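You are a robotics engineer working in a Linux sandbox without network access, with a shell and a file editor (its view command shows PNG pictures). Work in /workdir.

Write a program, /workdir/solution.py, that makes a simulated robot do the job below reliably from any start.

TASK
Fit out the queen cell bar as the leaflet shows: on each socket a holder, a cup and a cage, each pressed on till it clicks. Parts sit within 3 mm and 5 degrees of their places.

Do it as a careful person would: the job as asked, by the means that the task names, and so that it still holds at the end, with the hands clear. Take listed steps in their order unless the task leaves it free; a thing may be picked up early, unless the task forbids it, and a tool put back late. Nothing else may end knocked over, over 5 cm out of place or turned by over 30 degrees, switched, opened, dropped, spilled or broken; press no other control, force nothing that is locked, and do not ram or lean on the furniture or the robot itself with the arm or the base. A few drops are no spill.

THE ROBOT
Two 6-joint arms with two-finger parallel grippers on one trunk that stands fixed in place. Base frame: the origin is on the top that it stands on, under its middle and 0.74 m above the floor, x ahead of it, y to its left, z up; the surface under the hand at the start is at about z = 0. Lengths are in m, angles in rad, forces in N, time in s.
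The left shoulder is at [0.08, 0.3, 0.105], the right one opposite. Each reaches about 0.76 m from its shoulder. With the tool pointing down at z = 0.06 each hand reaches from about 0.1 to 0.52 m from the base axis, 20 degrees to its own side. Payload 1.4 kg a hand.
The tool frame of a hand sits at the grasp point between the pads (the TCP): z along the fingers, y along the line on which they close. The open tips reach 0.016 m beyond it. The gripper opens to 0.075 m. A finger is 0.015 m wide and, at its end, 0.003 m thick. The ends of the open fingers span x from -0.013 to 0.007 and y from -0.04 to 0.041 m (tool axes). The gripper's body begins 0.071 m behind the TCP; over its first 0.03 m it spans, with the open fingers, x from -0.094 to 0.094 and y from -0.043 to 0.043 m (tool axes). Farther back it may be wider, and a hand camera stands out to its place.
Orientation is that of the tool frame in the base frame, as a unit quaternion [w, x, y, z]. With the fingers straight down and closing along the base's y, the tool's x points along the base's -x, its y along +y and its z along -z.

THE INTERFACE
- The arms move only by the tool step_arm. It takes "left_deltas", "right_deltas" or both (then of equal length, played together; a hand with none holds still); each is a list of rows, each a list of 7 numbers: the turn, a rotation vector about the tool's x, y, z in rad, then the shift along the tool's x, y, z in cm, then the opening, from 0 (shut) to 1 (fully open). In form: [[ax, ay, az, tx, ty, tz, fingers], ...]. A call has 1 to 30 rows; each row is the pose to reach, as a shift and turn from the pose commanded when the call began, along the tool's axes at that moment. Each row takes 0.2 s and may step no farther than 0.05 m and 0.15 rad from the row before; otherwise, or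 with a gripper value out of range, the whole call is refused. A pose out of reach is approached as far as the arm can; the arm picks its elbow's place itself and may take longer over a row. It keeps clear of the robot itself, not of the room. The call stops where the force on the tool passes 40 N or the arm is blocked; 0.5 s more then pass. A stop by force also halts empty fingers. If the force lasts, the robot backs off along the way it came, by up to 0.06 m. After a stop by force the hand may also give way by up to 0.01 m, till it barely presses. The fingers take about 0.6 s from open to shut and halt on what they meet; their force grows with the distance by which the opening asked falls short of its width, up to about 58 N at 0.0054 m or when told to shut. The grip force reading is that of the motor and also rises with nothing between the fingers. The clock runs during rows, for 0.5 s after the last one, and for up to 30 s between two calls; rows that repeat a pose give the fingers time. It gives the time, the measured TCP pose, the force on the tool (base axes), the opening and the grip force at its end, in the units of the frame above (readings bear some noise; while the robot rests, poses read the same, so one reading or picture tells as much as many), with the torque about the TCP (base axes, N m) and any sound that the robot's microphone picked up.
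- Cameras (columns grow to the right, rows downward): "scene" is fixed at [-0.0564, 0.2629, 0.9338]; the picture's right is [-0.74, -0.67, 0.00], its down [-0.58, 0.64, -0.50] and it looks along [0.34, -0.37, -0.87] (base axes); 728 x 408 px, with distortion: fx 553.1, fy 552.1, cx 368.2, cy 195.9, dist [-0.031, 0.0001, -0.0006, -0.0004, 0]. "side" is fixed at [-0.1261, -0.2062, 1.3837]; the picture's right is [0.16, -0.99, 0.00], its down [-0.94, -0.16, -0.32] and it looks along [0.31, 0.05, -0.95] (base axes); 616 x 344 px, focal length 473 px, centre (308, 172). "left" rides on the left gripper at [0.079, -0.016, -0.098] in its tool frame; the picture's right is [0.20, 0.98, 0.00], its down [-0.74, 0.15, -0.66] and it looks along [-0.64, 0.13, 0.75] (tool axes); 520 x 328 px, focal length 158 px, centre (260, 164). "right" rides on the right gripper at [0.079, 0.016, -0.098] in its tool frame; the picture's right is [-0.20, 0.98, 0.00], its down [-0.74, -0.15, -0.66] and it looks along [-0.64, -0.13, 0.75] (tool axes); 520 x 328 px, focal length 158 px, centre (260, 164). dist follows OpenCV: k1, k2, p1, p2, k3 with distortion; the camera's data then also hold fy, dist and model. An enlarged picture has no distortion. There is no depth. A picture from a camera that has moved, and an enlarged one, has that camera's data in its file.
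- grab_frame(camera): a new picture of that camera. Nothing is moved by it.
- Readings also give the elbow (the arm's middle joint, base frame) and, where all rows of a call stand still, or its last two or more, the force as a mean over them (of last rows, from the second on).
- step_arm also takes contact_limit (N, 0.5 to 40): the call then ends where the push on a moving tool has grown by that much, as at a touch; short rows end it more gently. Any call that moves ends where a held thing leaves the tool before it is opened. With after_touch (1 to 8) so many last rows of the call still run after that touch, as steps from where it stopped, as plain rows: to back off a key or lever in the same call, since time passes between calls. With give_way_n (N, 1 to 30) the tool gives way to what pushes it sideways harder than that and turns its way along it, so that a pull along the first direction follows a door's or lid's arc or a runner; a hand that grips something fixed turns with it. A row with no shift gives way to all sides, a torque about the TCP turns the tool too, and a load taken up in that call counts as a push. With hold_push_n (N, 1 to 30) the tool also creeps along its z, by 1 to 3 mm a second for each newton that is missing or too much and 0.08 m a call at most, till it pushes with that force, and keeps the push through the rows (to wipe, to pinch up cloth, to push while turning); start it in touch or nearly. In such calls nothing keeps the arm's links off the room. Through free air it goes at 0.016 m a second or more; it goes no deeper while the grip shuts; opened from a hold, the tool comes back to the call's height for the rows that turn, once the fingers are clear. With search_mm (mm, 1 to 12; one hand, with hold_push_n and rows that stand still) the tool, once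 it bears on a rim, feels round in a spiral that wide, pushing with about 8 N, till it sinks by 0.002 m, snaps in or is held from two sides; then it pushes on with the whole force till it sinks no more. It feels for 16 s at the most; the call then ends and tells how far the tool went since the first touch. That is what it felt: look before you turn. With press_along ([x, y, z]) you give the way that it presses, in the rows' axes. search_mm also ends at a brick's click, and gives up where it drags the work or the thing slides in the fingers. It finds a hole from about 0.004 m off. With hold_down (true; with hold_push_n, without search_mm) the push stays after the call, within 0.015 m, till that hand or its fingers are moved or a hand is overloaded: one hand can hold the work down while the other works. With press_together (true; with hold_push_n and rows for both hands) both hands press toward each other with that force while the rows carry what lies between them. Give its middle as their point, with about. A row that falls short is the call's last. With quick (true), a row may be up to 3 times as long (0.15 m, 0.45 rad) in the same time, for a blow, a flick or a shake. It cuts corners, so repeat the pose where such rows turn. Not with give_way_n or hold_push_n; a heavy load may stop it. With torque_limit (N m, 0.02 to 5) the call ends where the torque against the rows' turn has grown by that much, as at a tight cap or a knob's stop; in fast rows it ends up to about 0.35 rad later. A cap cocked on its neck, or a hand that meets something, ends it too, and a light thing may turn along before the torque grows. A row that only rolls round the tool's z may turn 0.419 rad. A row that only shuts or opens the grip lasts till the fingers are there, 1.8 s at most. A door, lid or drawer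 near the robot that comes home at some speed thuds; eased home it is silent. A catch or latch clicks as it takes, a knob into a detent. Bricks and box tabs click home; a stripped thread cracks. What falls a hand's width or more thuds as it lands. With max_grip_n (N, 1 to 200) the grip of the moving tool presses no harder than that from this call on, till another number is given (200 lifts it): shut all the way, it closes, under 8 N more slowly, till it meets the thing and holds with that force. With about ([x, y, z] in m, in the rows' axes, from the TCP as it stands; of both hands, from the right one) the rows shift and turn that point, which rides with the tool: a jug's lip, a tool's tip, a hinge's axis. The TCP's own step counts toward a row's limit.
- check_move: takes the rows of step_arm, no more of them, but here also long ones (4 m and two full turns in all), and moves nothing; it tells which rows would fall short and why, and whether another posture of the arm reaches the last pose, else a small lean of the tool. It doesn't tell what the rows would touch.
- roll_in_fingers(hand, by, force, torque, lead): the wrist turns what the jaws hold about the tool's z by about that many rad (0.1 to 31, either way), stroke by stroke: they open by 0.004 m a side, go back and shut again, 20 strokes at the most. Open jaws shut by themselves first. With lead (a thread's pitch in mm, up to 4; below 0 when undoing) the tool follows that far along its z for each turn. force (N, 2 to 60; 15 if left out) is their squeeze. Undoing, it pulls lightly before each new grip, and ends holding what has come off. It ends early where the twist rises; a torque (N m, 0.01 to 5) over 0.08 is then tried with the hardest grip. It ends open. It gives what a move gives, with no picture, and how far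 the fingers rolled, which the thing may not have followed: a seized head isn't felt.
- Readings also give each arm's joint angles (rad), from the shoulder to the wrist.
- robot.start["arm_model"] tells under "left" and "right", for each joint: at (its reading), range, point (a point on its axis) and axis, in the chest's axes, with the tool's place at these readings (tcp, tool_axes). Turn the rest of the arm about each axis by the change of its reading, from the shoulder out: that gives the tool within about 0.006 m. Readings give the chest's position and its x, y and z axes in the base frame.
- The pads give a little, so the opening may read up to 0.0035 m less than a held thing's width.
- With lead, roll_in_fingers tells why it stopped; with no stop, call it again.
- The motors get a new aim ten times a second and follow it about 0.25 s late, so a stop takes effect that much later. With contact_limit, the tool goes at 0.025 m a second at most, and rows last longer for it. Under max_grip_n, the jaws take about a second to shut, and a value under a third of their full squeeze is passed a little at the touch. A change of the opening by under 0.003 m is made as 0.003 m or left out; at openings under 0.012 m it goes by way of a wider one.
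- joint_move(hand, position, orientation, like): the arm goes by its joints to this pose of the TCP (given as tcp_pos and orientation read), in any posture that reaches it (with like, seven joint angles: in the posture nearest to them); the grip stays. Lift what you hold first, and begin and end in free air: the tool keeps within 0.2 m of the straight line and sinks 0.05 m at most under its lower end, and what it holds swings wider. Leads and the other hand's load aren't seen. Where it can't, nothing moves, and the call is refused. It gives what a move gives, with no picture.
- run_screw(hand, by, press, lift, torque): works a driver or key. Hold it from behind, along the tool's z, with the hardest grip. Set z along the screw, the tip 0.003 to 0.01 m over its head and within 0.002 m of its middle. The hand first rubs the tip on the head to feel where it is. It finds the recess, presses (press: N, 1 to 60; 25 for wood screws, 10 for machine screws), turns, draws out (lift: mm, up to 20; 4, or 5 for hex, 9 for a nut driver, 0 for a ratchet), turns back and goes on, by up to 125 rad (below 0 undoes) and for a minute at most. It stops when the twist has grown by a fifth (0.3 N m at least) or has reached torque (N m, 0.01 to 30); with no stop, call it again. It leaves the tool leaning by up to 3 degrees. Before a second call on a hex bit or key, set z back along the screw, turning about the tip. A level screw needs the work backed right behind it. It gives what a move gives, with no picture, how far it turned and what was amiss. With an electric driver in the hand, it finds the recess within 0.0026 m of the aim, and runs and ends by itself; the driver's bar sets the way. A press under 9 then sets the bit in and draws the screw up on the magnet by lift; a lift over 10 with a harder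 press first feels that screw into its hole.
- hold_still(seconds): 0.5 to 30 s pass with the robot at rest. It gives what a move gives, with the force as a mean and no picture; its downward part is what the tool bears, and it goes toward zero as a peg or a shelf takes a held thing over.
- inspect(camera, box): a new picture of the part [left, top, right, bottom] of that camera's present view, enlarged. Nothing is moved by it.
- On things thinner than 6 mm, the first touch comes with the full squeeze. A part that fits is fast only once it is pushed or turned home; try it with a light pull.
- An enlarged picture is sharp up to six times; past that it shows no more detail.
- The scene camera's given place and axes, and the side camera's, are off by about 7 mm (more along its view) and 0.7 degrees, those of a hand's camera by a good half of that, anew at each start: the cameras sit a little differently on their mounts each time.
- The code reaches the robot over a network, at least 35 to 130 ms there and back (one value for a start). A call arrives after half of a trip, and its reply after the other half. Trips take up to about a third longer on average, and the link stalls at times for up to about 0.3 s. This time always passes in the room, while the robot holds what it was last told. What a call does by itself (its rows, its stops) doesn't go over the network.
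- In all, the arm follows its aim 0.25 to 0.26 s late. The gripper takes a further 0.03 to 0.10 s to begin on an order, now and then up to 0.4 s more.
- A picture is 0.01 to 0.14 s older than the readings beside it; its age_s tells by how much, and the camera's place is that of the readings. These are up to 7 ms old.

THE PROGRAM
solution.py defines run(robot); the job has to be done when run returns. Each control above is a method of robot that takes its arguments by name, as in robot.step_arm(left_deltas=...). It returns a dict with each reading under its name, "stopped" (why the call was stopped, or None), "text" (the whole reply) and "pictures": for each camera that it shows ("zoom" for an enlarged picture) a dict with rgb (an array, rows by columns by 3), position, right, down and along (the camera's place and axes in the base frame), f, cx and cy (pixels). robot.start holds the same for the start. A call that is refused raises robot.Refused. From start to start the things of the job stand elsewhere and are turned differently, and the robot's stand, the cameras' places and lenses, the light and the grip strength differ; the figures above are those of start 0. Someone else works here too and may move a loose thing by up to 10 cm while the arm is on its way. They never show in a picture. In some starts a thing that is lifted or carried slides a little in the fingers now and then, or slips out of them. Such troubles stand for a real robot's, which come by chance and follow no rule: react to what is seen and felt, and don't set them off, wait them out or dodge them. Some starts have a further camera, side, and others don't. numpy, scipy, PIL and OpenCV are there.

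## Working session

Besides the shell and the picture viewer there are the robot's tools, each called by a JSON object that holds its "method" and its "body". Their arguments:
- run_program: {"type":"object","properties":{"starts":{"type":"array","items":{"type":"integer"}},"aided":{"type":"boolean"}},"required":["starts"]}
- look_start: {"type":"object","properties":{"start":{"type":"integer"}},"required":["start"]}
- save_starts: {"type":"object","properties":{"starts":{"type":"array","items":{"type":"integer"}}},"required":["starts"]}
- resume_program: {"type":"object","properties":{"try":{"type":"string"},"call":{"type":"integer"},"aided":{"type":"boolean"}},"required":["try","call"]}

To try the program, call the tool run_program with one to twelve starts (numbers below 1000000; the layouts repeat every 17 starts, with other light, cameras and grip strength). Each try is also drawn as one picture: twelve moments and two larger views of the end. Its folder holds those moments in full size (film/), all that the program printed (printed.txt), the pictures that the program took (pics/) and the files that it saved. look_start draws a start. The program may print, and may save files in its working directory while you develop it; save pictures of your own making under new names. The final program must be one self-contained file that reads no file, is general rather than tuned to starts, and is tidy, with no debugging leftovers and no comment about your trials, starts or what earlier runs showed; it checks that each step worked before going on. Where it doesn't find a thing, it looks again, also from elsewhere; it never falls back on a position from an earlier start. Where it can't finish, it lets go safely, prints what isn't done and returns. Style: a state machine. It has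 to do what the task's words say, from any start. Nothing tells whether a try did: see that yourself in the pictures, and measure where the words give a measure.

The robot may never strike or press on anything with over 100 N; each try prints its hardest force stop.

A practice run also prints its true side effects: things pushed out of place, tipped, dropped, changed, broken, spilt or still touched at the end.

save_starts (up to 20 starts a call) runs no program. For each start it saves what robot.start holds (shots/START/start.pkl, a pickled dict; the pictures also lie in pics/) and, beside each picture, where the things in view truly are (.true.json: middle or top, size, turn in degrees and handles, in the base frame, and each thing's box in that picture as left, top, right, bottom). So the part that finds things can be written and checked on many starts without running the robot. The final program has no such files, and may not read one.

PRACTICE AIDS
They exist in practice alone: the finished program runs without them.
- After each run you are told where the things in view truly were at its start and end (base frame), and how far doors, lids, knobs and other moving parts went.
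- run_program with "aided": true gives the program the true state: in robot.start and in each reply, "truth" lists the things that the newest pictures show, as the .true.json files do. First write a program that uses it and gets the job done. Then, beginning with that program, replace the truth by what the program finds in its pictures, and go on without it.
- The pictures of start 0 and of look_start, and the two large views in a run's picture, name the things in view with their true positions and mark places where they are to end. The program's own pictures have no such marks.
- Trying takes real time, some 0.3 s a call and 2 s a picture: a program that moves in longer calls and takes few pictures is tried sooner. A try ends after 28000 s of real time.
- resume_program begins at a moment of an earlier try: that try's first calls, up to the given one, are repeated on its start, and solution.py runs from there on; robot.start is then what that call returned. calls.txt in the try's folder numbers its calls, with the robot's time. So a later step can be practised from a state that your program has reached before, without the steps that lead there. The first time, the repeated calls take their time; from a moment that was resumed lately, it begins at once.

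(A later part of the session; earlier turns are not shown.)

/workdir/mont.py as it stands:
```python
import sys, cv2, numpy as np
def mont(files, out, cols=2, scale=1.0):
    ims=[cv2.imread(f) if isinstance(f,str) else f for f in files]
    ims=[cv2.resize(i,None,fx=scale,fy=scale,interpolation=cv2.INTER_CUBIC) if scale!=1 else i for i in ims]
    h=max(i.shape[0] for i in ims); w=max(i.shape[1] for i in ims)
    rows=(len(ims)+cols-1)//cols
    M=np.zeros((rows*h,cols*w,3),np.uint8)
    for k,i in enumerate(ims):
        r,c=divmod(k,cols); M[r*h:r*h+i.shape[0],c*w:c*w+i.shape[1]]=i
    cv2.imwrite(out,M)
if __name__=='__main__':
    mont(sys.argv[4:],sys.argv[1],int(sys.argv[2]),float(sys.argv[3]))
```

```bash
cd /workdir; cat runs/*3_start9/printed.txt; ls runs/*3_start9/pics; cat runs/*3_start9/calls.txt
```

```text
== step_arm wall 0.23 [] 0.8 None
{'tcp_pos': [0.4002, -0.2937, 0.1399], 'orientation': [-0.001, 0.003, 1.0, 0.006], 'force': [-5.1, 1.2, -2.6], 'joint angles': [0.01, 0.452, 0.0, 1.21, 1.482, 1.559, 0.016], 'finger_gap': 0.0749}
time_s: 0.8
left_tcp_pos: [0.398, 0.2936, 0.1122]
left_orientation: [-0.004, -0.003, 1.0, -0.006]
left_force: [-0.5, 0.4, 0.1]
left_wrist_torque: [-0.02, 0.0, 0.01]
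left_finger_gap: 0.0749
left_grasp_force: 0.0
left_joint angles: [0.01, 0.436, 0.0, 1.344, 1.368, 1.559, 0.017]
left_elbow: [0.1921, 0.2989, 0.3442]
right_tcp_pos: [0.4002, -0.2937, 0.1399]
right_orientation: [-0.001, 0.003, 1.0, 0.006]
right_force: [-5.1, 1.2, -2.6]
right_wrist_torque: [0.02, -0.08, -0.03]
right_finger_gap: 0.0749
right_grasp_force: 0.0
right_joint angles: [0.01, 0.452, 0.0, 1.21, 1.482, 1.559, 0.016]
right_elbow: [0.195, -0.299, 0.3431]
right joints allow a turn about the tool's z of: [2.094, -2.094]
chest position: [0.0002, 0.0001, 0.105]
chest axes: [[1.0, 0.0, 0.0], [0.0, 1.0, 0.0], [0.0, 0.0, 1.0]]
['stopped', 'text', 'time_s', 'left_tcp_pos', 'left_orientation', 'left_force', 'left_wrist_torque', 'left_finger_gap', 'left_grasp_force', 'left_joint angles', 'left_elbow', 'right_tcp_pos', 'right_orientation', 'right_force', 'right_wrist_torque', 'right_finger_gap', 'right_grasp_force', 'right_joint angles', 'right_elbow', "right joints allow a turn about the tool's z of", 'chest position', 'chest axes', 'pictures']
== step_arm wall 0.21 [] 1.7 None
{'tcp_pos': [0.3966, -0.2939, 0.1409], 'orientation': [-0.009, 0.003, 1.0, 0.006], 'force': [-3.3, -0.5, -1.8], 'joint angles': [0.01, 0.452, 0.0, 1.21, 1.497, 1.559, 0.016], 'finger_gap': 0.0749}
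== step_arm wall 0.20 [] 2.5 None
{'tcp_pos': [0.3967, -0.2939, 0.141], 'orientation': [-0.008, 0.003, 1.0, 0.006], 'force': [-1.4, 0.6, -0.2], 'joint angles': [0.01, 0.452, 0.0, 1.21, 1.497, 1.559, 0.016], 'finger_gap': 0.0749}
== step_arm wall 0.21 [] 3.4 None
{'tcp_pos': [0.3968, -0.2936, 0.1411], 'orientation': [-0.008, 0.003, 1.0, 0.006], 'force': [3.1, 0.9, 1.6], 'joint angles': [0.01, 0.452, 0.0, 1.208, 1.497, 1.559, 0.016], 'finger_gap': 0.0749}
== step_arm wall 0.20 [] 4.3 None
{'tcp_pos': [0.3966, -0.2934, 0.1411], 'orientation': [-0.008, 0.002, 1.0, 0.006], 'force': [1.7, 0.1, -0.1], 'joint angles': [0.01, 0.452, 0.0, 1.21, 1.497, 1.559, 0.016], 'finger_gap': 0.0749}
== hold_still wall 0.32 [] 5.9 None
{'tcp_pos': [0.3965, -0.2934, 0.1411], 'orientation': [-0.009, 0.002, 1.0, 0.006], 'force': [0.5, -0.3, 0.9], 'joint angles': [0.01, 0.452, 0.0, 1.21, 1.497, 1.559, 0.016], 'finger_gap': 0.0749}
time_s: 5.9
left_tcp_pos: [0.398, 0.2936, 0.1122]
left_orientation: [-0.004, -0.003, 1.0, -0.006]
left_force: [-0.4, 0.8, -0.2]
left_mean force: [0.05, -0.19, 0.08]
left_wrist_torque: [-0.01, 0.0, -0.01]
left_finger_gap: 0.0749
left_grasp_force: 0.1
left_joint angles: [0.01, 0.436, 0.0, 1.344, 1.368, 1.559, 0.017]
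left_elbow: [0.1921, 0.2989, 0.3442]
right_tcp_pos: [0.3965, -0.2934, 0.1411]
right_orientation: [-0.009, 0.002, 1.0, 0.006]
right_force: [0.5, -0.3, 0.9]
right_mean force: [1.15, 0.13, 0.43]
right_wrist_torque: [-0.02, 0.01, 0.0]
right_finger_gap: 0.0749
right_grasp_force: 0.0
right_joint angles: [0.01, 0.452, 0.0, 1.21, 1.497, 1.559, 0.016]
right_elbow: [0.195, -0.298, 0.3431]
chest position: [0.0002, 0.0001, 0.105]
chest axes: [[1.0, 0.0, 0.0], [0.0, 1.0, 0.0], [0.0, 0.0, 1.0]]
== joint_move wall 0.52 [] 7.1 None
{'tcp_pos': [0.2961, -0.2015, 0.1232], 'orientation': [-0.015, -0.015, 1.0, 0.002], 'force': [3.2, 1.5, 1.3], 'joint angles': [0.335, 0.12, 0.0, 1.71, 1.339, 1.559, 0.305], 'finger_gap': 0.0749}
time_s: 7.1
left_tcp_pos: [0.398, 0.2936, 0.1122]
left_orientation: [-0.004, -0.003, 1.0, -0.006]
left_force: [1.0, -1.7, 0.2]
left_wrist_torque: [-0.01, 0.01, -0.01]
left_finger_gap: 0.0749
left_grasp_force: 0.0
left_joint angles: [0.01, 0.436, 0.0, 1.344, 1.368, 1.559, 0.017]
left_elbow: [0.1921, 0.2989, 0.3442]
right_tcp_pos: [0.2961, -0.2015, 0.1232]
right_orientation: [-0.015, -0.015, 1.0, 0.002]
right_force: [3.2, 1.5, 1.3]
right_wrist_torque: [0.01, 0.09, 0.06]
right_finger_gap: 0.0749
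right_grasp_force: 0.0
right_joint angles: [0.335, 0.12, 0.0, 1.71, 1.339, 1.559, 0.305]
right_elbow: [0.1091, -0.2833, 0.367]
chest position: [0.0002, 0.0001, 0.105]
chest axes: [[1.0, 0.0, 0.0], [0.0, 1.0, 0.0], [0.0, 0.0, 1.0]]
== joint_move wall 0.22 [] 8.0 None
{'tcp_pos': [0.301, -0.1985, 0.1213], 'orientation': [-0.004, -0.003, 1.0, 0.005], 'force': [1.7, 0.2, 1.4], 'joint angles': [0.337, 0.12, 0.0, 1.716, 1.312, 1.559, 0.33], 'finger_gap': 0.0749}
== joint_move wall 0.20 [] 8.8 None
{'tcp_pos': [0.3012, -0.1989, 0.1212], 'orientation': [-0.005, -0.003, 1.0, 0.005], 'force': [-1.0, -0.6, -0.7], 'joint angles': [0.335, 0.12, 0.0, 1.716, 1.312, 1.559, 0.328], 'finger_gap': 0.0749}
== joint_move wall 0.24 [] 9.7 None
{'tcp_pos': [0.3019, -0.1985, 0.107], 'orientation': [-0.001, -0.004, 1.0, 0.006], 'force': [1.0, 0.2, 3.2], 'joint angles': [0.335, 0.12, 0.0, 1.77, 1.25, 1.559, 0.33], 'finger_gap': 0.0749}
== grab_frame wall 0.26 ['right'] None None
{'tcp_pos': None, 'orientation': None, 'force': None, 'joint angles': None, 'finger_gap': None}
taken
['stopped', 'text', 'taken', 'pictures']
== check_move wall 0.13 [] None None
{'tcp_pos': None, 'orientation': None, 'force': None, 'joint angles': None, 'finger_gap': None}
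right hand would fall short: row 1, 2 (row 1: joint 4 at its end (1 is at the shoulder); short by 0.142 m and 0.0 rad; no clear posture reaches the last pose from here)
['stopped', 'text', 'right hand would fall short', 'pictures']
== joint_move wall 0.26 [] 11.1 None
{'tcp_pos': [0.2798, -0.1313, 0.0872], 'orientation': [0.002, -0.016, 1.0, 0.006], 'force': [1.0, 0.8, 2.4], 'joint angles': [0.569, 0.159, 0.0, 1.805, 1.168, 1.562, 0.536], 'finger_gap': 0.0749}
== grab_frame wall 0.41 ['right'] None None
{'tcp_pos': None, 'orientation': None, 'force': None, 'joint angles': None, 'finger_gap': None}
== inspect wall 0.22 ['zoom'] None None
{'tcp_pos': None, 'orientation': None, 'force': None, 'joint angles': None, 'finger_gap': None}
== step_arm wall 0.29 [] 12.6 None
{'tcp_pos': [0.2806, -0.1291, 0.0866], 'orientation': [0.005, -0.004, 1.0, 0.008], 'force': [-0.5, -0.7, 2.0], 'joint angles': [0.571, 0.159, 0.0, 1.805, 1.161, 1.562, 0.56], 'finger_gap': 0.0}
== inspect wall 0.24 ['zoom'] None None
{'tcp_pos': None, 'orientation': None, 'force': None, 'joint angles': None, 'finger_gap': None}
== inspect wall 0.38 ['zoom'] None None
{'tcp_pos': None, 'orientation': None, 'force': None, 'joint angles': None, 'finger_gap': None}
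== inspect wall 0.36 ['zoom'] None None
{'tcp_pos': None, 'orientation': None, 'force': None, 'joint angles': None, 'finger_gap': None}
000_left.json
000_left.png
000_right.json
000_right.png
000_scene.json
000_scene.png
000_side.json
000_side.png
012_right.json
012_right.png
016_right.json
016_right.png
017_zoom.json
017_zoom.png
019_zoom.json
019_zoom.png
020_zoom.json
020_zoom.png
021_zoom.json
021_zoom.png
1 0.8 s step_arm
2 1.7 s step_arm
3 2.5 s step_arm
4 3.4 s step_arm
5 4.3 s step_arm
6 5.9 s hold_still
7 7.1 s joint_move
8 8.0 s joint_move
9 8.8 s joint_move
10 9.7 s joint_move
11 9.9 s grab_frame
12 10.0 s check_move
13 11.1 s joint_move
14 11.2 s grab_frame
15 11.3 s inspect
16 12.6 s step_arm
17 12.7 s inspect
18 12.9 s inspect
19 13.0 s inspect
```

```bash
cd /workdir; R=runs/003_start9/pics; python3 mont.py v/a.png 2 1 $R/{012_right,016_right,017_zoom,019_zoom,020_zoom,021_zoom}.png
```

```text
(no output)
```

View /workdir/v/a.png

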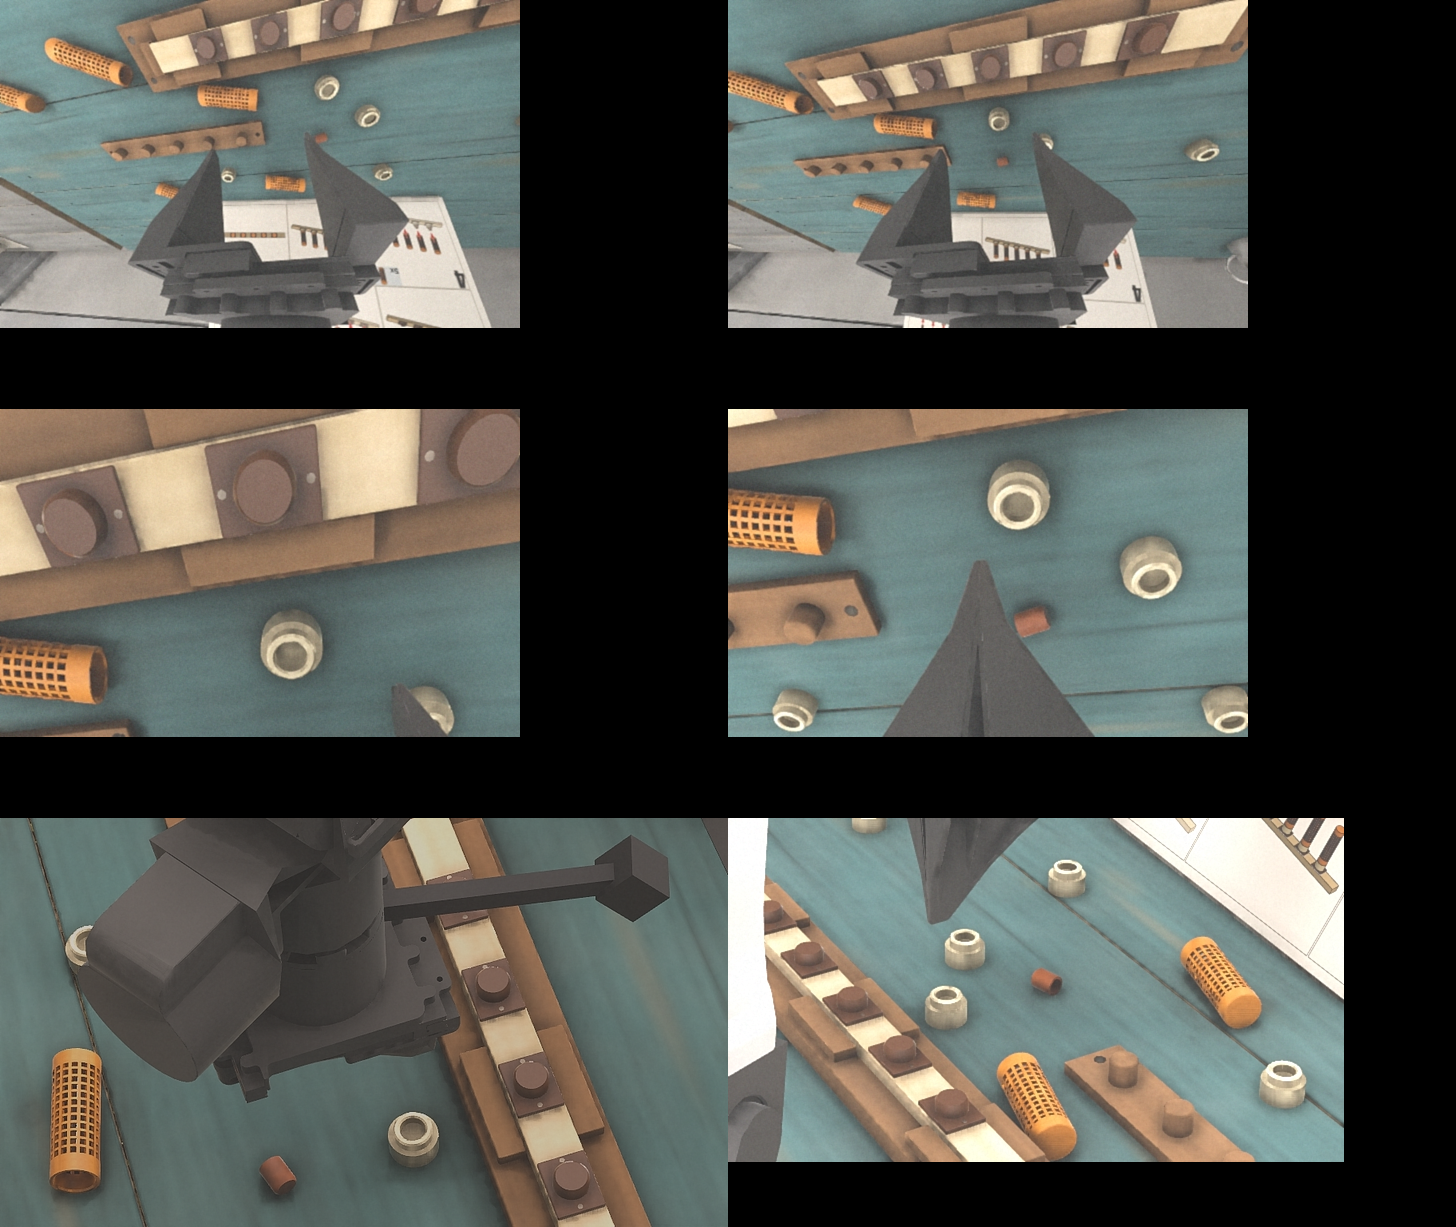

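```bash
cd /workdir; mkdir -p dev; cat > dev/kin.py <<'E'
import numpy as np
from scipy.spatial.transform import Rotation as Ro
def q2R(q): return Ro.from_quat([q[1],q[2],q[3],q[0]]).as_matrix()
def R2q(R):
    q=Ro.from_matrix(R).as_quat(); return [float(q[3]),float(q[0]),float(q[1]),float(q[2])]
def rot(v):
    v=np.asarray(v,float); t=np.linalg.norm(v)
    K=np.array([[0,-v[2],v[1]],[v[2],0,-v[0]],[-v[1],v[0],0]])
    if t<1e-9: return np.eye(3)+K
    return np.eye(3)+np.sin(t)/t*K+(1-np.cos(t))/t**2*K@K
def rlog(R): return Ro.from_matrix(R).as_rotvec()
D=np.diag([-1.,1,-1])
IDX=[0,1,3,4,5,6]
class Kin:
    def __init__(s,m,chest):
        s.at=np.array(m['at'])[IDX]; s.rng=np.array(m['range'])[IDX]
        s.pt=np.array(m['point'])[IDX]+chest; s.ax=np.array(m['axis'])[IDX]; s.ax/=np.linalg.norm(s.ax,axis=1)[:,None]
        s.tcp=np.array(m['tcp'])+chest
        u,_,v=np.linalg.svd(np.array(m['tool_axes']).T); s.R0=u@v
    def fk(s,q,jac=False):
        R=np.eye(3); t=np.zeros(3); A=[];P=[]
        for i in range(6):
            A.append(R@s.ax[i]);P.append(R@s.pt[i]+t)
            Ri=rot(s.ax[i]*(q[i]-s.at[i]))
            t=t+R@(s.pt[i]-Ri@s.pt[i]); R=R@Ri
        p=R@s.tcp+t; Rt=R@s.R0
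        if not jac: return p,Rt
        A=np.array(A);P=np.array(P)
        return p,Rt,np.vstack([np.cross(A,p-P).T,A.T]),P
    def ik(s,p,R,q0,it=40):
        q=np.array(q0,float)
        for _ in range(it):
            pp,RR,J,_=s.fk(q,True)
            e=np.r_[p-pp,0.2*rlog(R@RR.T)]; J=J*np.r_[1,1,1,.2,.2,.2][:,None]
            if np.linalg.norm(e)<1e-6: return q,True
            d=np.linalg.solve(J.T@J+1e-5*np.eye(6),J.T@e)
            d*=min(1,0.5/np.abs(d).max())
            q=np.clip(q+d,s.rng[:,0],s.rng[:,1])
        return q,np.linalg.norm(e)<1e-4
E
cat dev/kin.py > solution.py; cat >> solution.py <<'E'
import pickle
def run(robot):
    rng=np.random.default_rng(0); log=[]
    st=robot.start
    for hand,sg in (('right',-1),('left',1)):
        K=Kin(st['arm_model'][hand],np.array(st['chest position']))
        q=K.at.copy(); n=0
        while n<40:
            p=np.array([rng.uniform(.2,.38),sg*rng.uniform(-.1,.35),rng.uniform(.11,.17)])
            tilt=rng.uniform(0,.8) if n%2 else 0; az=rng.uniform(0,6.28)
            R=rot([tilt*np.cos(az),tilt*np.sin(az),0])@rot([0,0,-sg*0.5+rng.uniform(-1,1)])@D
            q1,ok=K.ik(p,R,K.at)
            if not ok or np.min(np.minimum(q1-K.rng[:,0],K.rng[:,1]-q1))<0.1: continue
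            try: r=robot.joint_move(hand=hand,position=list(map(float,p)),orientation=R2q(R),like=list(map(float,np.insert(q1,2,0))))
            except robot.Refused as e: print('ref',e); n+=1; continue
            r2=robot.hold_still(seconds=1)
            g=robot.grab_frame(camera=hand)
            log.append(dict(hand=hand,p=p,R=R,q=q1,r=r,r2=r2,pic=g['pictures'][hand],truth=g.get('truth')))
            n+=1
        robot.joint_move(hand=hand,position=[.25,sg*.45,.15],orientation=R2q(D))
    pickle.dump(dict(log=log,model=st['arm_model'],chest=st['chest position']),open('log.pkl','wb'))
E
```

```text
(no output)
```

{"method": "run_program", "body": {"starts": [9,6], "aided": true}}

```text
start 9: the program ran to its end; ended at 250 s after 242 calls; force stops 0; side effects: none; picture: runs/004_start9/film.png
truly, at the start (base frame, m): cup holder middle [0.334, -0.079, 0.008], turned -80.0 degrees; queen cell cup middle [0.18, 0.191, 0.006], turned -173.0 degrees; cell cage middle [0.285, -0.242, 0.011], turned 166.0 degrees; cup holder middle [0.436, -0.033, 0.008], turned 59.0 degrees; queen cell cup middle [0.157, -0.028, 0.006], turned -114.0 degrees; cell cage middle [0.441, -0.189, 0.012], turned -14.0 degrees; cup holder middle [0.293, -0.131, 0.008], turned 67.0 degrees; queen cell cup middle [0.224, 0.12, 0.006], turned -59.0 degrees; cell cage middle [0.227, -0.379, 0.012], turned 150.0 degrees; cup holder middle [0.366, 0.11, 0.008], turned 123.0 degrees; queen cell cup middle [0.308, 0.27, 0.006], turned -93.0 degrees; cell cage middle [0.447, -0.405, 0.012], turned 141.0 degrees; cup holder middle [0.413, -0.283, 0.008], turned -152.0 degrees; queen cell cup middle [0.359, -0.132, 0.006], turned 107.0 degrees; cell cage middle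 [0.236, -0.526, 0.012], turned 148.0 degrees; cell bar middle [0.235, -0.13, 0.024], turned -90.0 degrees
truly, at the end (base frame, m): cup holder middle [0.334, -0.079, 0.008], turned -80.0 degrees; queen cell cup middle [0.18, 0.191, 0.006], turned -173.0 degrees; cell cage middle [0.285, -0.242, 0.011], turned 166.0 degrees; cup holder middle [0.436, -0.033, 0.008], turned 59.0 degrees; queen cell cup middle [0.157, -0.028, 0.006], turned -114.0 degrees; cell cage middle [0.441, -0.189, 0.012], turned -14.0 degrees; cup holder middle [0.293, -0.131, 0.008], turned 67.0 degrees; queen cell cup middle [0.224, 0.12, 0.006], turned -59.0 degrees; cell cage middle [0.227, -0.379, 0.012], turned 150.0 degrees; cup holder middle [0.366, 0.11, 0.008], turned 123.0 degrees; queen cell cup middle [0.308, 0.27, 0.006], turned -93.0 degrees; cell cage middle [0.447, -0.405, 0.012], turned 141.0 degrees; cup holder middle [0.413, -0.283, 0.008], turned -152.0 degrees; queen cell cup middle [0.359, -0.132, 0.006], turned 107.0 degrees; cell cage middle [0.236, -0.526, 0.012], turned 148.0 degrees; cell bar middle [0.235, -0.13, 0.024], turned -90.0 degrees

start 6: the program ran to its end; ended at 224 s after 242 calls; force stops 0; side effects: none; picture: runs/004_start6/film.png
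truly, at the start (base frame, m): cup holder middle [0.335, 0.001, 0.008], turned 28.0 degrees; queen cell cup middle [0.321, 0.116, 0.006], turned -58.0 degrees; cell cage middle [0.412, -0.149, 0.012], turned -57.0 degrees; cup holder middle [0.175, 0.134, 0.008], turned 75.0 degrees; queen cell cup middle [0.402, -0.073, 0.006], turned -141.0 degrees; cell cage middle [0.321, -0.21, 0.012], turned -62.0 degrees; cup holder middle [0.121, 0.075, 0.008], turned -50.0 degrees; queen cell cup middle [0.432, 0.165, 0.006], turned 156.0 degrees; cell cage middle [0.41, -0.565, 0.012], turned -29.0 degrees; cup holder middle [0.401, -0.207, 0.008], turned -45.0 degrees; queen cell cup middle [0.449, 0.078, 0.006], turned -71.0 degrees; cell cage middle [0.455, -0.425, 0.012], turned -2.0 degrees; cup holder middle [0.422, -0.305, 0.008], turned -36.0 degrees; queen cell cup middle [0.288, -0.287, 0.006], turned 2.0 degrees; cell cage middle [0.399, -0.378, 0.011], turned -63.0 degrees; cell bar middle [0.235, -0.18, 0.024], turned -90.0 degrees
truly, at the end (base frame, m): cup holder middle [0.335, 0.001, 0.008], turned 28.0 degrees; queen cell cup middle [0.321, 0.116, 0.006], turned -58.0 degrees; cell cage middle [0.412, -0.149, 0.012], turned -57.0 degrees; cup holder middle [0.175, 0.134, 0.008], turned 75.0 degrees; queen cell cup middle [0.402, -0.073, 0.006], turned -141.0 degrees; cell cage middle [0.321, -0.21, 0.012], turned -62.0 degrees; cup holder middle [0.121, 0.075, 0.008], turned -50.0 degrees; queen cell cup middle [0.432, 0.165, 0.006], turned 156.0 degrees; cell cage middle [0.41, -0.565, 0.012], turned -29.0 degrees; cup holder middle [0.401, -0.207, 0.008], turned -45.0 degrees; queen cell cup middle [0.449, 0.078, 0.006], turned -71.0 degrees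; cell cage middle [0.455, -0.425, 0.012], turned -2.0 degrees; cup holder middle [0.422, -0.305, 0.008], turned -36.0 degrees; queen cell cup middle [0.288, -0.287, 0.006], turned 2.0 degrees; cell cage middle [0.399, -0.378, 0.011], turned -63.0 degrees; cell bar middle [0.235, -0.18, 0.024], turned -90.0 degrees
```

```bash
cd /workdir; cat > dev/an1.py <<'E'
import sys,pickle; sys.path.insert(0,'dev')
from kin import *
from scipy.optimize import least_squares
np.set_printoptions(precision=3,suppress=True,linewidth=200)
d=pickle.load(open(sys.argv[1]+'/log.pkl','rb'))
print(d['log'][0]['truth'][:2] if isinstance(d['log'][0]['truth'],list) else str(d['log'][0]['truth'])[:900])
for L in d['log'][:14]:
    h=L['hand'];K=Kin(d['model'][h],np.array(d['chest']))
    q=np.array(L['r'][h+'_joint angles'])[IDX];q2=np.array(L['r2'][h+'_joint angles'])[IDX]
    p,R,J,_=K.fk(q2,True)
    w=np.r_[L['r2'][h+'_mean force'],L['r2'][h+'_wrist_torque']]
    pic=L['pic'];Rc=np.array([pic['right'],pic['down'],pic['along']]).T
    print('cmd-q',(L['q']-q2)*1000,'drift',(q2-q)*1000,'fk',(p-L['r2'][h+'_tcp_pos'])*1000,'tau',J.T@w, 'cam',R.T@(pic['position']-p)*1000)
print(R.T@Rc)
E
python3 dev/an1.py runs/004_start9
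```

```text
[{'name': 'cup holder', 'centre': [0.334, -0.079, 0.008], 'size': [0.024, 0.024, 0.016], 'yaw': -80.0, 'tilt': 0, 'foot_top_z': [0.0, 0.017]}, {'name': 'queen cell cup', 'centre': [0.18, 0.191, 0.006], 'size': [0.012, 0.012, 0.014], 'yaw': -173.0, 'tilt': 90, 'foot_top_z': [0.0, 0.012]}]
cmd-q [  5.966   2.665  13.273 -11.175  11.791  -9.444] drift [  0.   0.   2.  -5.   0. -18.] fk [ 0.226 -0.    -0.261] tau [-0.14  -0.287 -0.813 -0.228  0.073  0.025] cam [ 79.108  16.845 -98.157]
cmd-q [ -6.135   8.943 -15.623 -15.884  15.496 -11.603] drift [  0.   0.  -4. -40.  18.  -9.] fk [ 0.474 -0.183  0.073] tau [ 0.09   0.736  1.859  1.154 -0.28   0.169] cam [ 79.339  16.963 -98.609]
cmd-q [  1.732 -11.324  13.967  12.12  -10.205  11.026] drift [ 3.  0.  1. 33. -9. 25.] fk [0.233 0.201 0.208] tau [-0.068 -0.328 -1.548 -0.989  0.258 -0.141] cam [ 79.332  16.808 -98.123]
cmd-q [  0.514  13.057 -19.33    4.194 -15.305  13.143] drift [  2.   2.  -3.  -2. -10.  44.] fk [ 0.429  0.232 -0.121] tau [ 0.203  0.613  1.917  1.053  0.295 -0.18 ] cam [ 79.481  16.935 -98.193]
cmd-q [ -3.41  -11.455  17.659   0.565  10.782 -14.662] drift [ -4.   0.   0.   0.   1. -65.] fk [ 0.385 -0.039  0.167] tau [ 0.215 -0.32  -1.238 -0.654 -0.195 -0.001] cam [ 78.666  16.984 -98.036]
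cmd-q [  1.695  14.005 -17.858 -16.341 -19.595   9.25 ] drift [  0.   0.  -2. -12. -11.  70.] fk [0.367 0.078 0.449] tau [ 0.466  0.671  2.045  1.361  0.11  -0.194] cam [ 79.237  16.537 -97.904]
cmd-q [ -2.808  16.993 -20.679  12.465  13.776 -11.714] drift [  0.   0.  -2.  12.   9. -66.] fk [ 0.135  0.302 -0.046] tau [-0.2    0.726  2.16   1.39  -0.235  0.341] cam [ 78.576  17.087 -98.273]
cmd-q [  4.022 -19.192  15.872 -11.372 -15.546   9.211] drift [  0.  -2.   2. -28. -14.  72.] fk [0.42  0.311 0.463] tau [-0.795 -0.464 -1.971 -1.26   0.312  0.009] cam [ 79.358  16.502 -97.966]
cmd-q [  2.056  10.352 -17.669   8.08   13.801 -12.359] drift [ -4.   0.  -2.  46.  23. -10.] fk [ 0.302 -0.058  0.182] tau [ 0.083  0.584  1.924  1.066 -0.066  0.015] cam [ 79.667  16.66  -97.883]
cmd-q [ -1.54   14.468 -18.974 -14.512  13.202 -10.965] drift [  3.   1.  -2.  -5.   9. -30.] fk [-0.024  0.474  0.234] tau [-0.211  0.844  2.355  1.573 -0.017  0.139] cam [ 79.101  17.149 -98.113]
cmd-q [  0.439 -15.925  14.316  12.373 -10.196  14.144] drift [-4.  0.  0. 12. -7. 46.] fk [0.606 0.117 0.22 ] tau [-0.031 -0.361 -1.69  -1.154  0.053  0.027] cam [ 79.582  16.397 -98.176]
cmd-q [  1.206 -17.166   6.906 -12.033 -13.64  -14.702] drift [  2.   0.   0.  -7.   0. -23.] fk [0.443 0.157 0.173] tau [-0.162 -0.188 -1.21  -0.851  0.047  0.054] cam [ 78.893  17.295 -97.811]
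cmd-q [ -1.709 -17.668  16.48    8.967  11.776  -9.941] drift [ -3.   0.   2.  10.   0. -48.] fk [ 0.333  0.06  -0.057] tau [ 0.241 -0.365 -1.665 -1.11  -0.097 -0.093] cam [ 78.29   17.277 -98.195]
cmd-q [  1.954 -18.097  22.713 -20.184  16.162   9.822] drift [  2.   0.   1. -26.  29.  32.] fk [ 0.247 -0.203  0.539] tau [ 0.385 -0.481 -1.736 -0.968  0.029 -0.254] cam [ 78.373  16.862 -98.33 ]
[[-0.202 -0.739 -0.643]
 [ 0.979 -0.152 -0.133]
 [ 0.001 -0.656  0.754]]
```

```bash
cd /workdir; cat > dev/an2.py <<'E'
import sys,pickle; sys.path.insert(0,'dev')
from kin import *
from scipy.optimize import least_squares
np.set_printoptions(precision=1,suppress=True,linewidth=200)
d=pickle.load(open(sys.argv[1]+'/log.pkl','rb'))
out=[]
for L in d['log']:
    h=L['hand'];pic=L['pic'];Rc=np.array([pic['right'],pic['down'],pic['along']]).T;c=pic['position']
    T=[t for t in L['truth'] if 'box' in t and t['name'] in('cup holder','queen cell cup','cell cage') and t['box'][0]>1 and t['box'][1]>1 and t['box'][2]<518 and t['box'][3]<326]
    if len(T)<5: continue
    X=np.array([t['centre'] for t in T]);U=np.array([[(t['box'][0]+t['box'][2])/2,(t['box'][1]+t['box'][3])/2] for t in T])
    def res(x):
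        P=(X-c-x[:3])@(rot(x[3:])@Rc); return (P[:,:2]/P[:,2:]*pic['f']+[pic['cx'],pic['cy']]-U).ravel()
    s=least_squares(res,np.zeros(6),loss='cauchy',f_scale=1.)
    K=Kin(d['model'][h],np.array(d['chest']));q2=np.array(L['r2'][h+'_joint angles'])[IDX];p,R,J,_=K.fk(q2,True)
    dp=s.x[:3]+rot(s.x[3:])@(p-c)-(p-c)
    if len(out)%3==0: print(h,len(T),'res0 %.1f res %.2f'%(np.median(abs(res(np.zeros(6)))),np.median(abs(s.fun))),'dcam',s.x[:3]*1000,'drot',np.degrees(s.x[3:]),'tool',np.degrees(R.T@s.x[3:]),'dtcp',dp*1000,'dq',np.degrees(np.linalg.solve(J,np.r_[dp,s.x[3:]])))
    out.append(s.x)
E
python3 dev/an2.py runs/004_start9; python3 dev/an2.py runs/004_start6
```

```text
(no output)
```

```bash
cd /workdir; python3 - <<'E'
import pickle
d=pickle.load(open('runs/004_start9/log.pkl','rb'))
print([sum('box' in t for t in L['truth']) for L in d['log']])
print([len(L['truth']) for L in d['log']])
print(d['log'][0]['truth'][-1])
E
ls runs/004_start9/pics | head -20; cat shots/9/pics/000_right.true.json | head -c 1500
```

```text
[0, 0, 0, 0, 0, 0, 0, 0, 0, 0, 0, 0, 0, 0, 0, 0, 0, 0, 0, 0, 0, 0, 0, 0, 0, 0, 0, 0, 0, 0, 0, 0, 0, 0, 0, 0, 0, 0, 0, 0, 0, 0, 0, 0, 0, 0, 0, 0, 0, 0, 0, 0, 0, 0, 0, 0, 0, 0, 0, 0, 0, 0, 0, 0, 0, 0, 0, 0, 0, 0, 0, 0, 0, 0, 0, 0, 0, 0, 0, 0]
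[16, 16, 16, 16, 16, 16, 16, 16, 16, 16, 16, 16, 16, 16, 16, 16, 16, 16, 16, 16, 16, 16, 16, 16, 16, 16, 16, 16, 16, 16, 16, 16, 16, 16, 16, 16, 16, 16, 16, 16, 16, 16, 16, 16, 16, 16, 16, 16, 16, 16, 16, 16, 16, 16, 16, 16, 16, 16, 16, 16, 16, 16, 16, 16, 16, 16, 16, 16, 16, 16, 16, 16, 16, 16, 16, 16, 16, 16, 16, 16]
{'name': 'cell bar', 'centre': [0.235, -0.13, 0.024], 'size': [0.336, 0.024, 0.02], 'yaw': -90.0, 'tilt': 0, 'foot_top_z': [0.014, 0.034]}
000_left.json
000_left.png
000_right.json
000_right.png
000_scene.json
000_scene.png
000_side.json
000_side.png
003_right.json
003_right.png
007_right.json
007_right.png
010_right.json
010_right.png
014_right.json
014_right.png
017_right.json
017_right.png
021_right.json
021_right.png
{"time_s": 0.0, "things": [{"name": "cup holder", "centre": [0.334, -0.079, 0.008], "size": [0.024, 0.024, 0.016], "yaw": -80.0, "tilt": 0, "foot_top_z": [0.0, 0.017], "box": [468, 0, 509, 14]}, {"name": "queen cell cup", "centre": [0.18, 0.191, 0.006], "size": [0.012, 0.012, 0.014], "yaw": -173.0, "tilt": 90, "foot_top_z": [0.0, 0.012]}, {"name": "cell cage", "centre": [0.285, -0.242, 0.011], "size": [0.023, 0.023, 0.066], "yaw": 166.0, "tilt": 90, "foot_top_z": [-0.002, 0.025]}, {"name": "cup holder", "centre": [0.436, -0.033, 0.008], "size": [0.024, 0.024, 0.016], "yaw": 59.0, "tilt": 0, "foot_top_z": [0.0, 0.017], "box": [463, 90, 500, 113]}, {"name": "queen cell cup", "centre": [0.157, -0.028, 0.006], "size": [0.012, 0.012, 0.014], "yaw": -114.0, "tilt": 90, "foot_top_z": [0.0, 0.012]}, {"name": "cell cage", "centre": [0.441, -0.189, 0.012], "size": [0.023, 0.023, 0.066], "yaw": -14.0, "tilt": 90, "foot_top_z": [-0.001, 0.024], "box": [318, 117, 375, 137]}, {"name": "cup holder", "centre": [0.293, -0.131, 0.008], "size": [0.024, 0.024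, 0.016], "yaw": 67.0, "tilt": 0, "foot_top_z": [0.0, 0.017]}, {"name": "queen cell cup", "centre": [0.224, 0.12, 0.006], "size": [0.012, 0.012, 0.014], "yaw": -59.0, "tilt": 90, "foot_top_z": [0.0, 0.012]}, {"name": "cell cage", "centre": [0.227, -0.379, 0.012], "size": [0.023, 0.023, 0.066], "yaw": 150.0, "tilt": 90, "foot_top_z": [-0.004, 0.027]}, {"name": "cup holder", "centre": [0.366, 0.11, 0.008], "size": [0.024, 0.024, 0.016], "yaw":
```

```bash
cd /workdir; python3 mont.py v/a.png 4 0.75 shots/{0,1,2,3,4,5,6,7,8,10,11,12,13,14,15,16}/pics/000_right.png shots/{0,3,5,7,8,10,14,15}/pics/000_left.png
```

```text
(no output)
```

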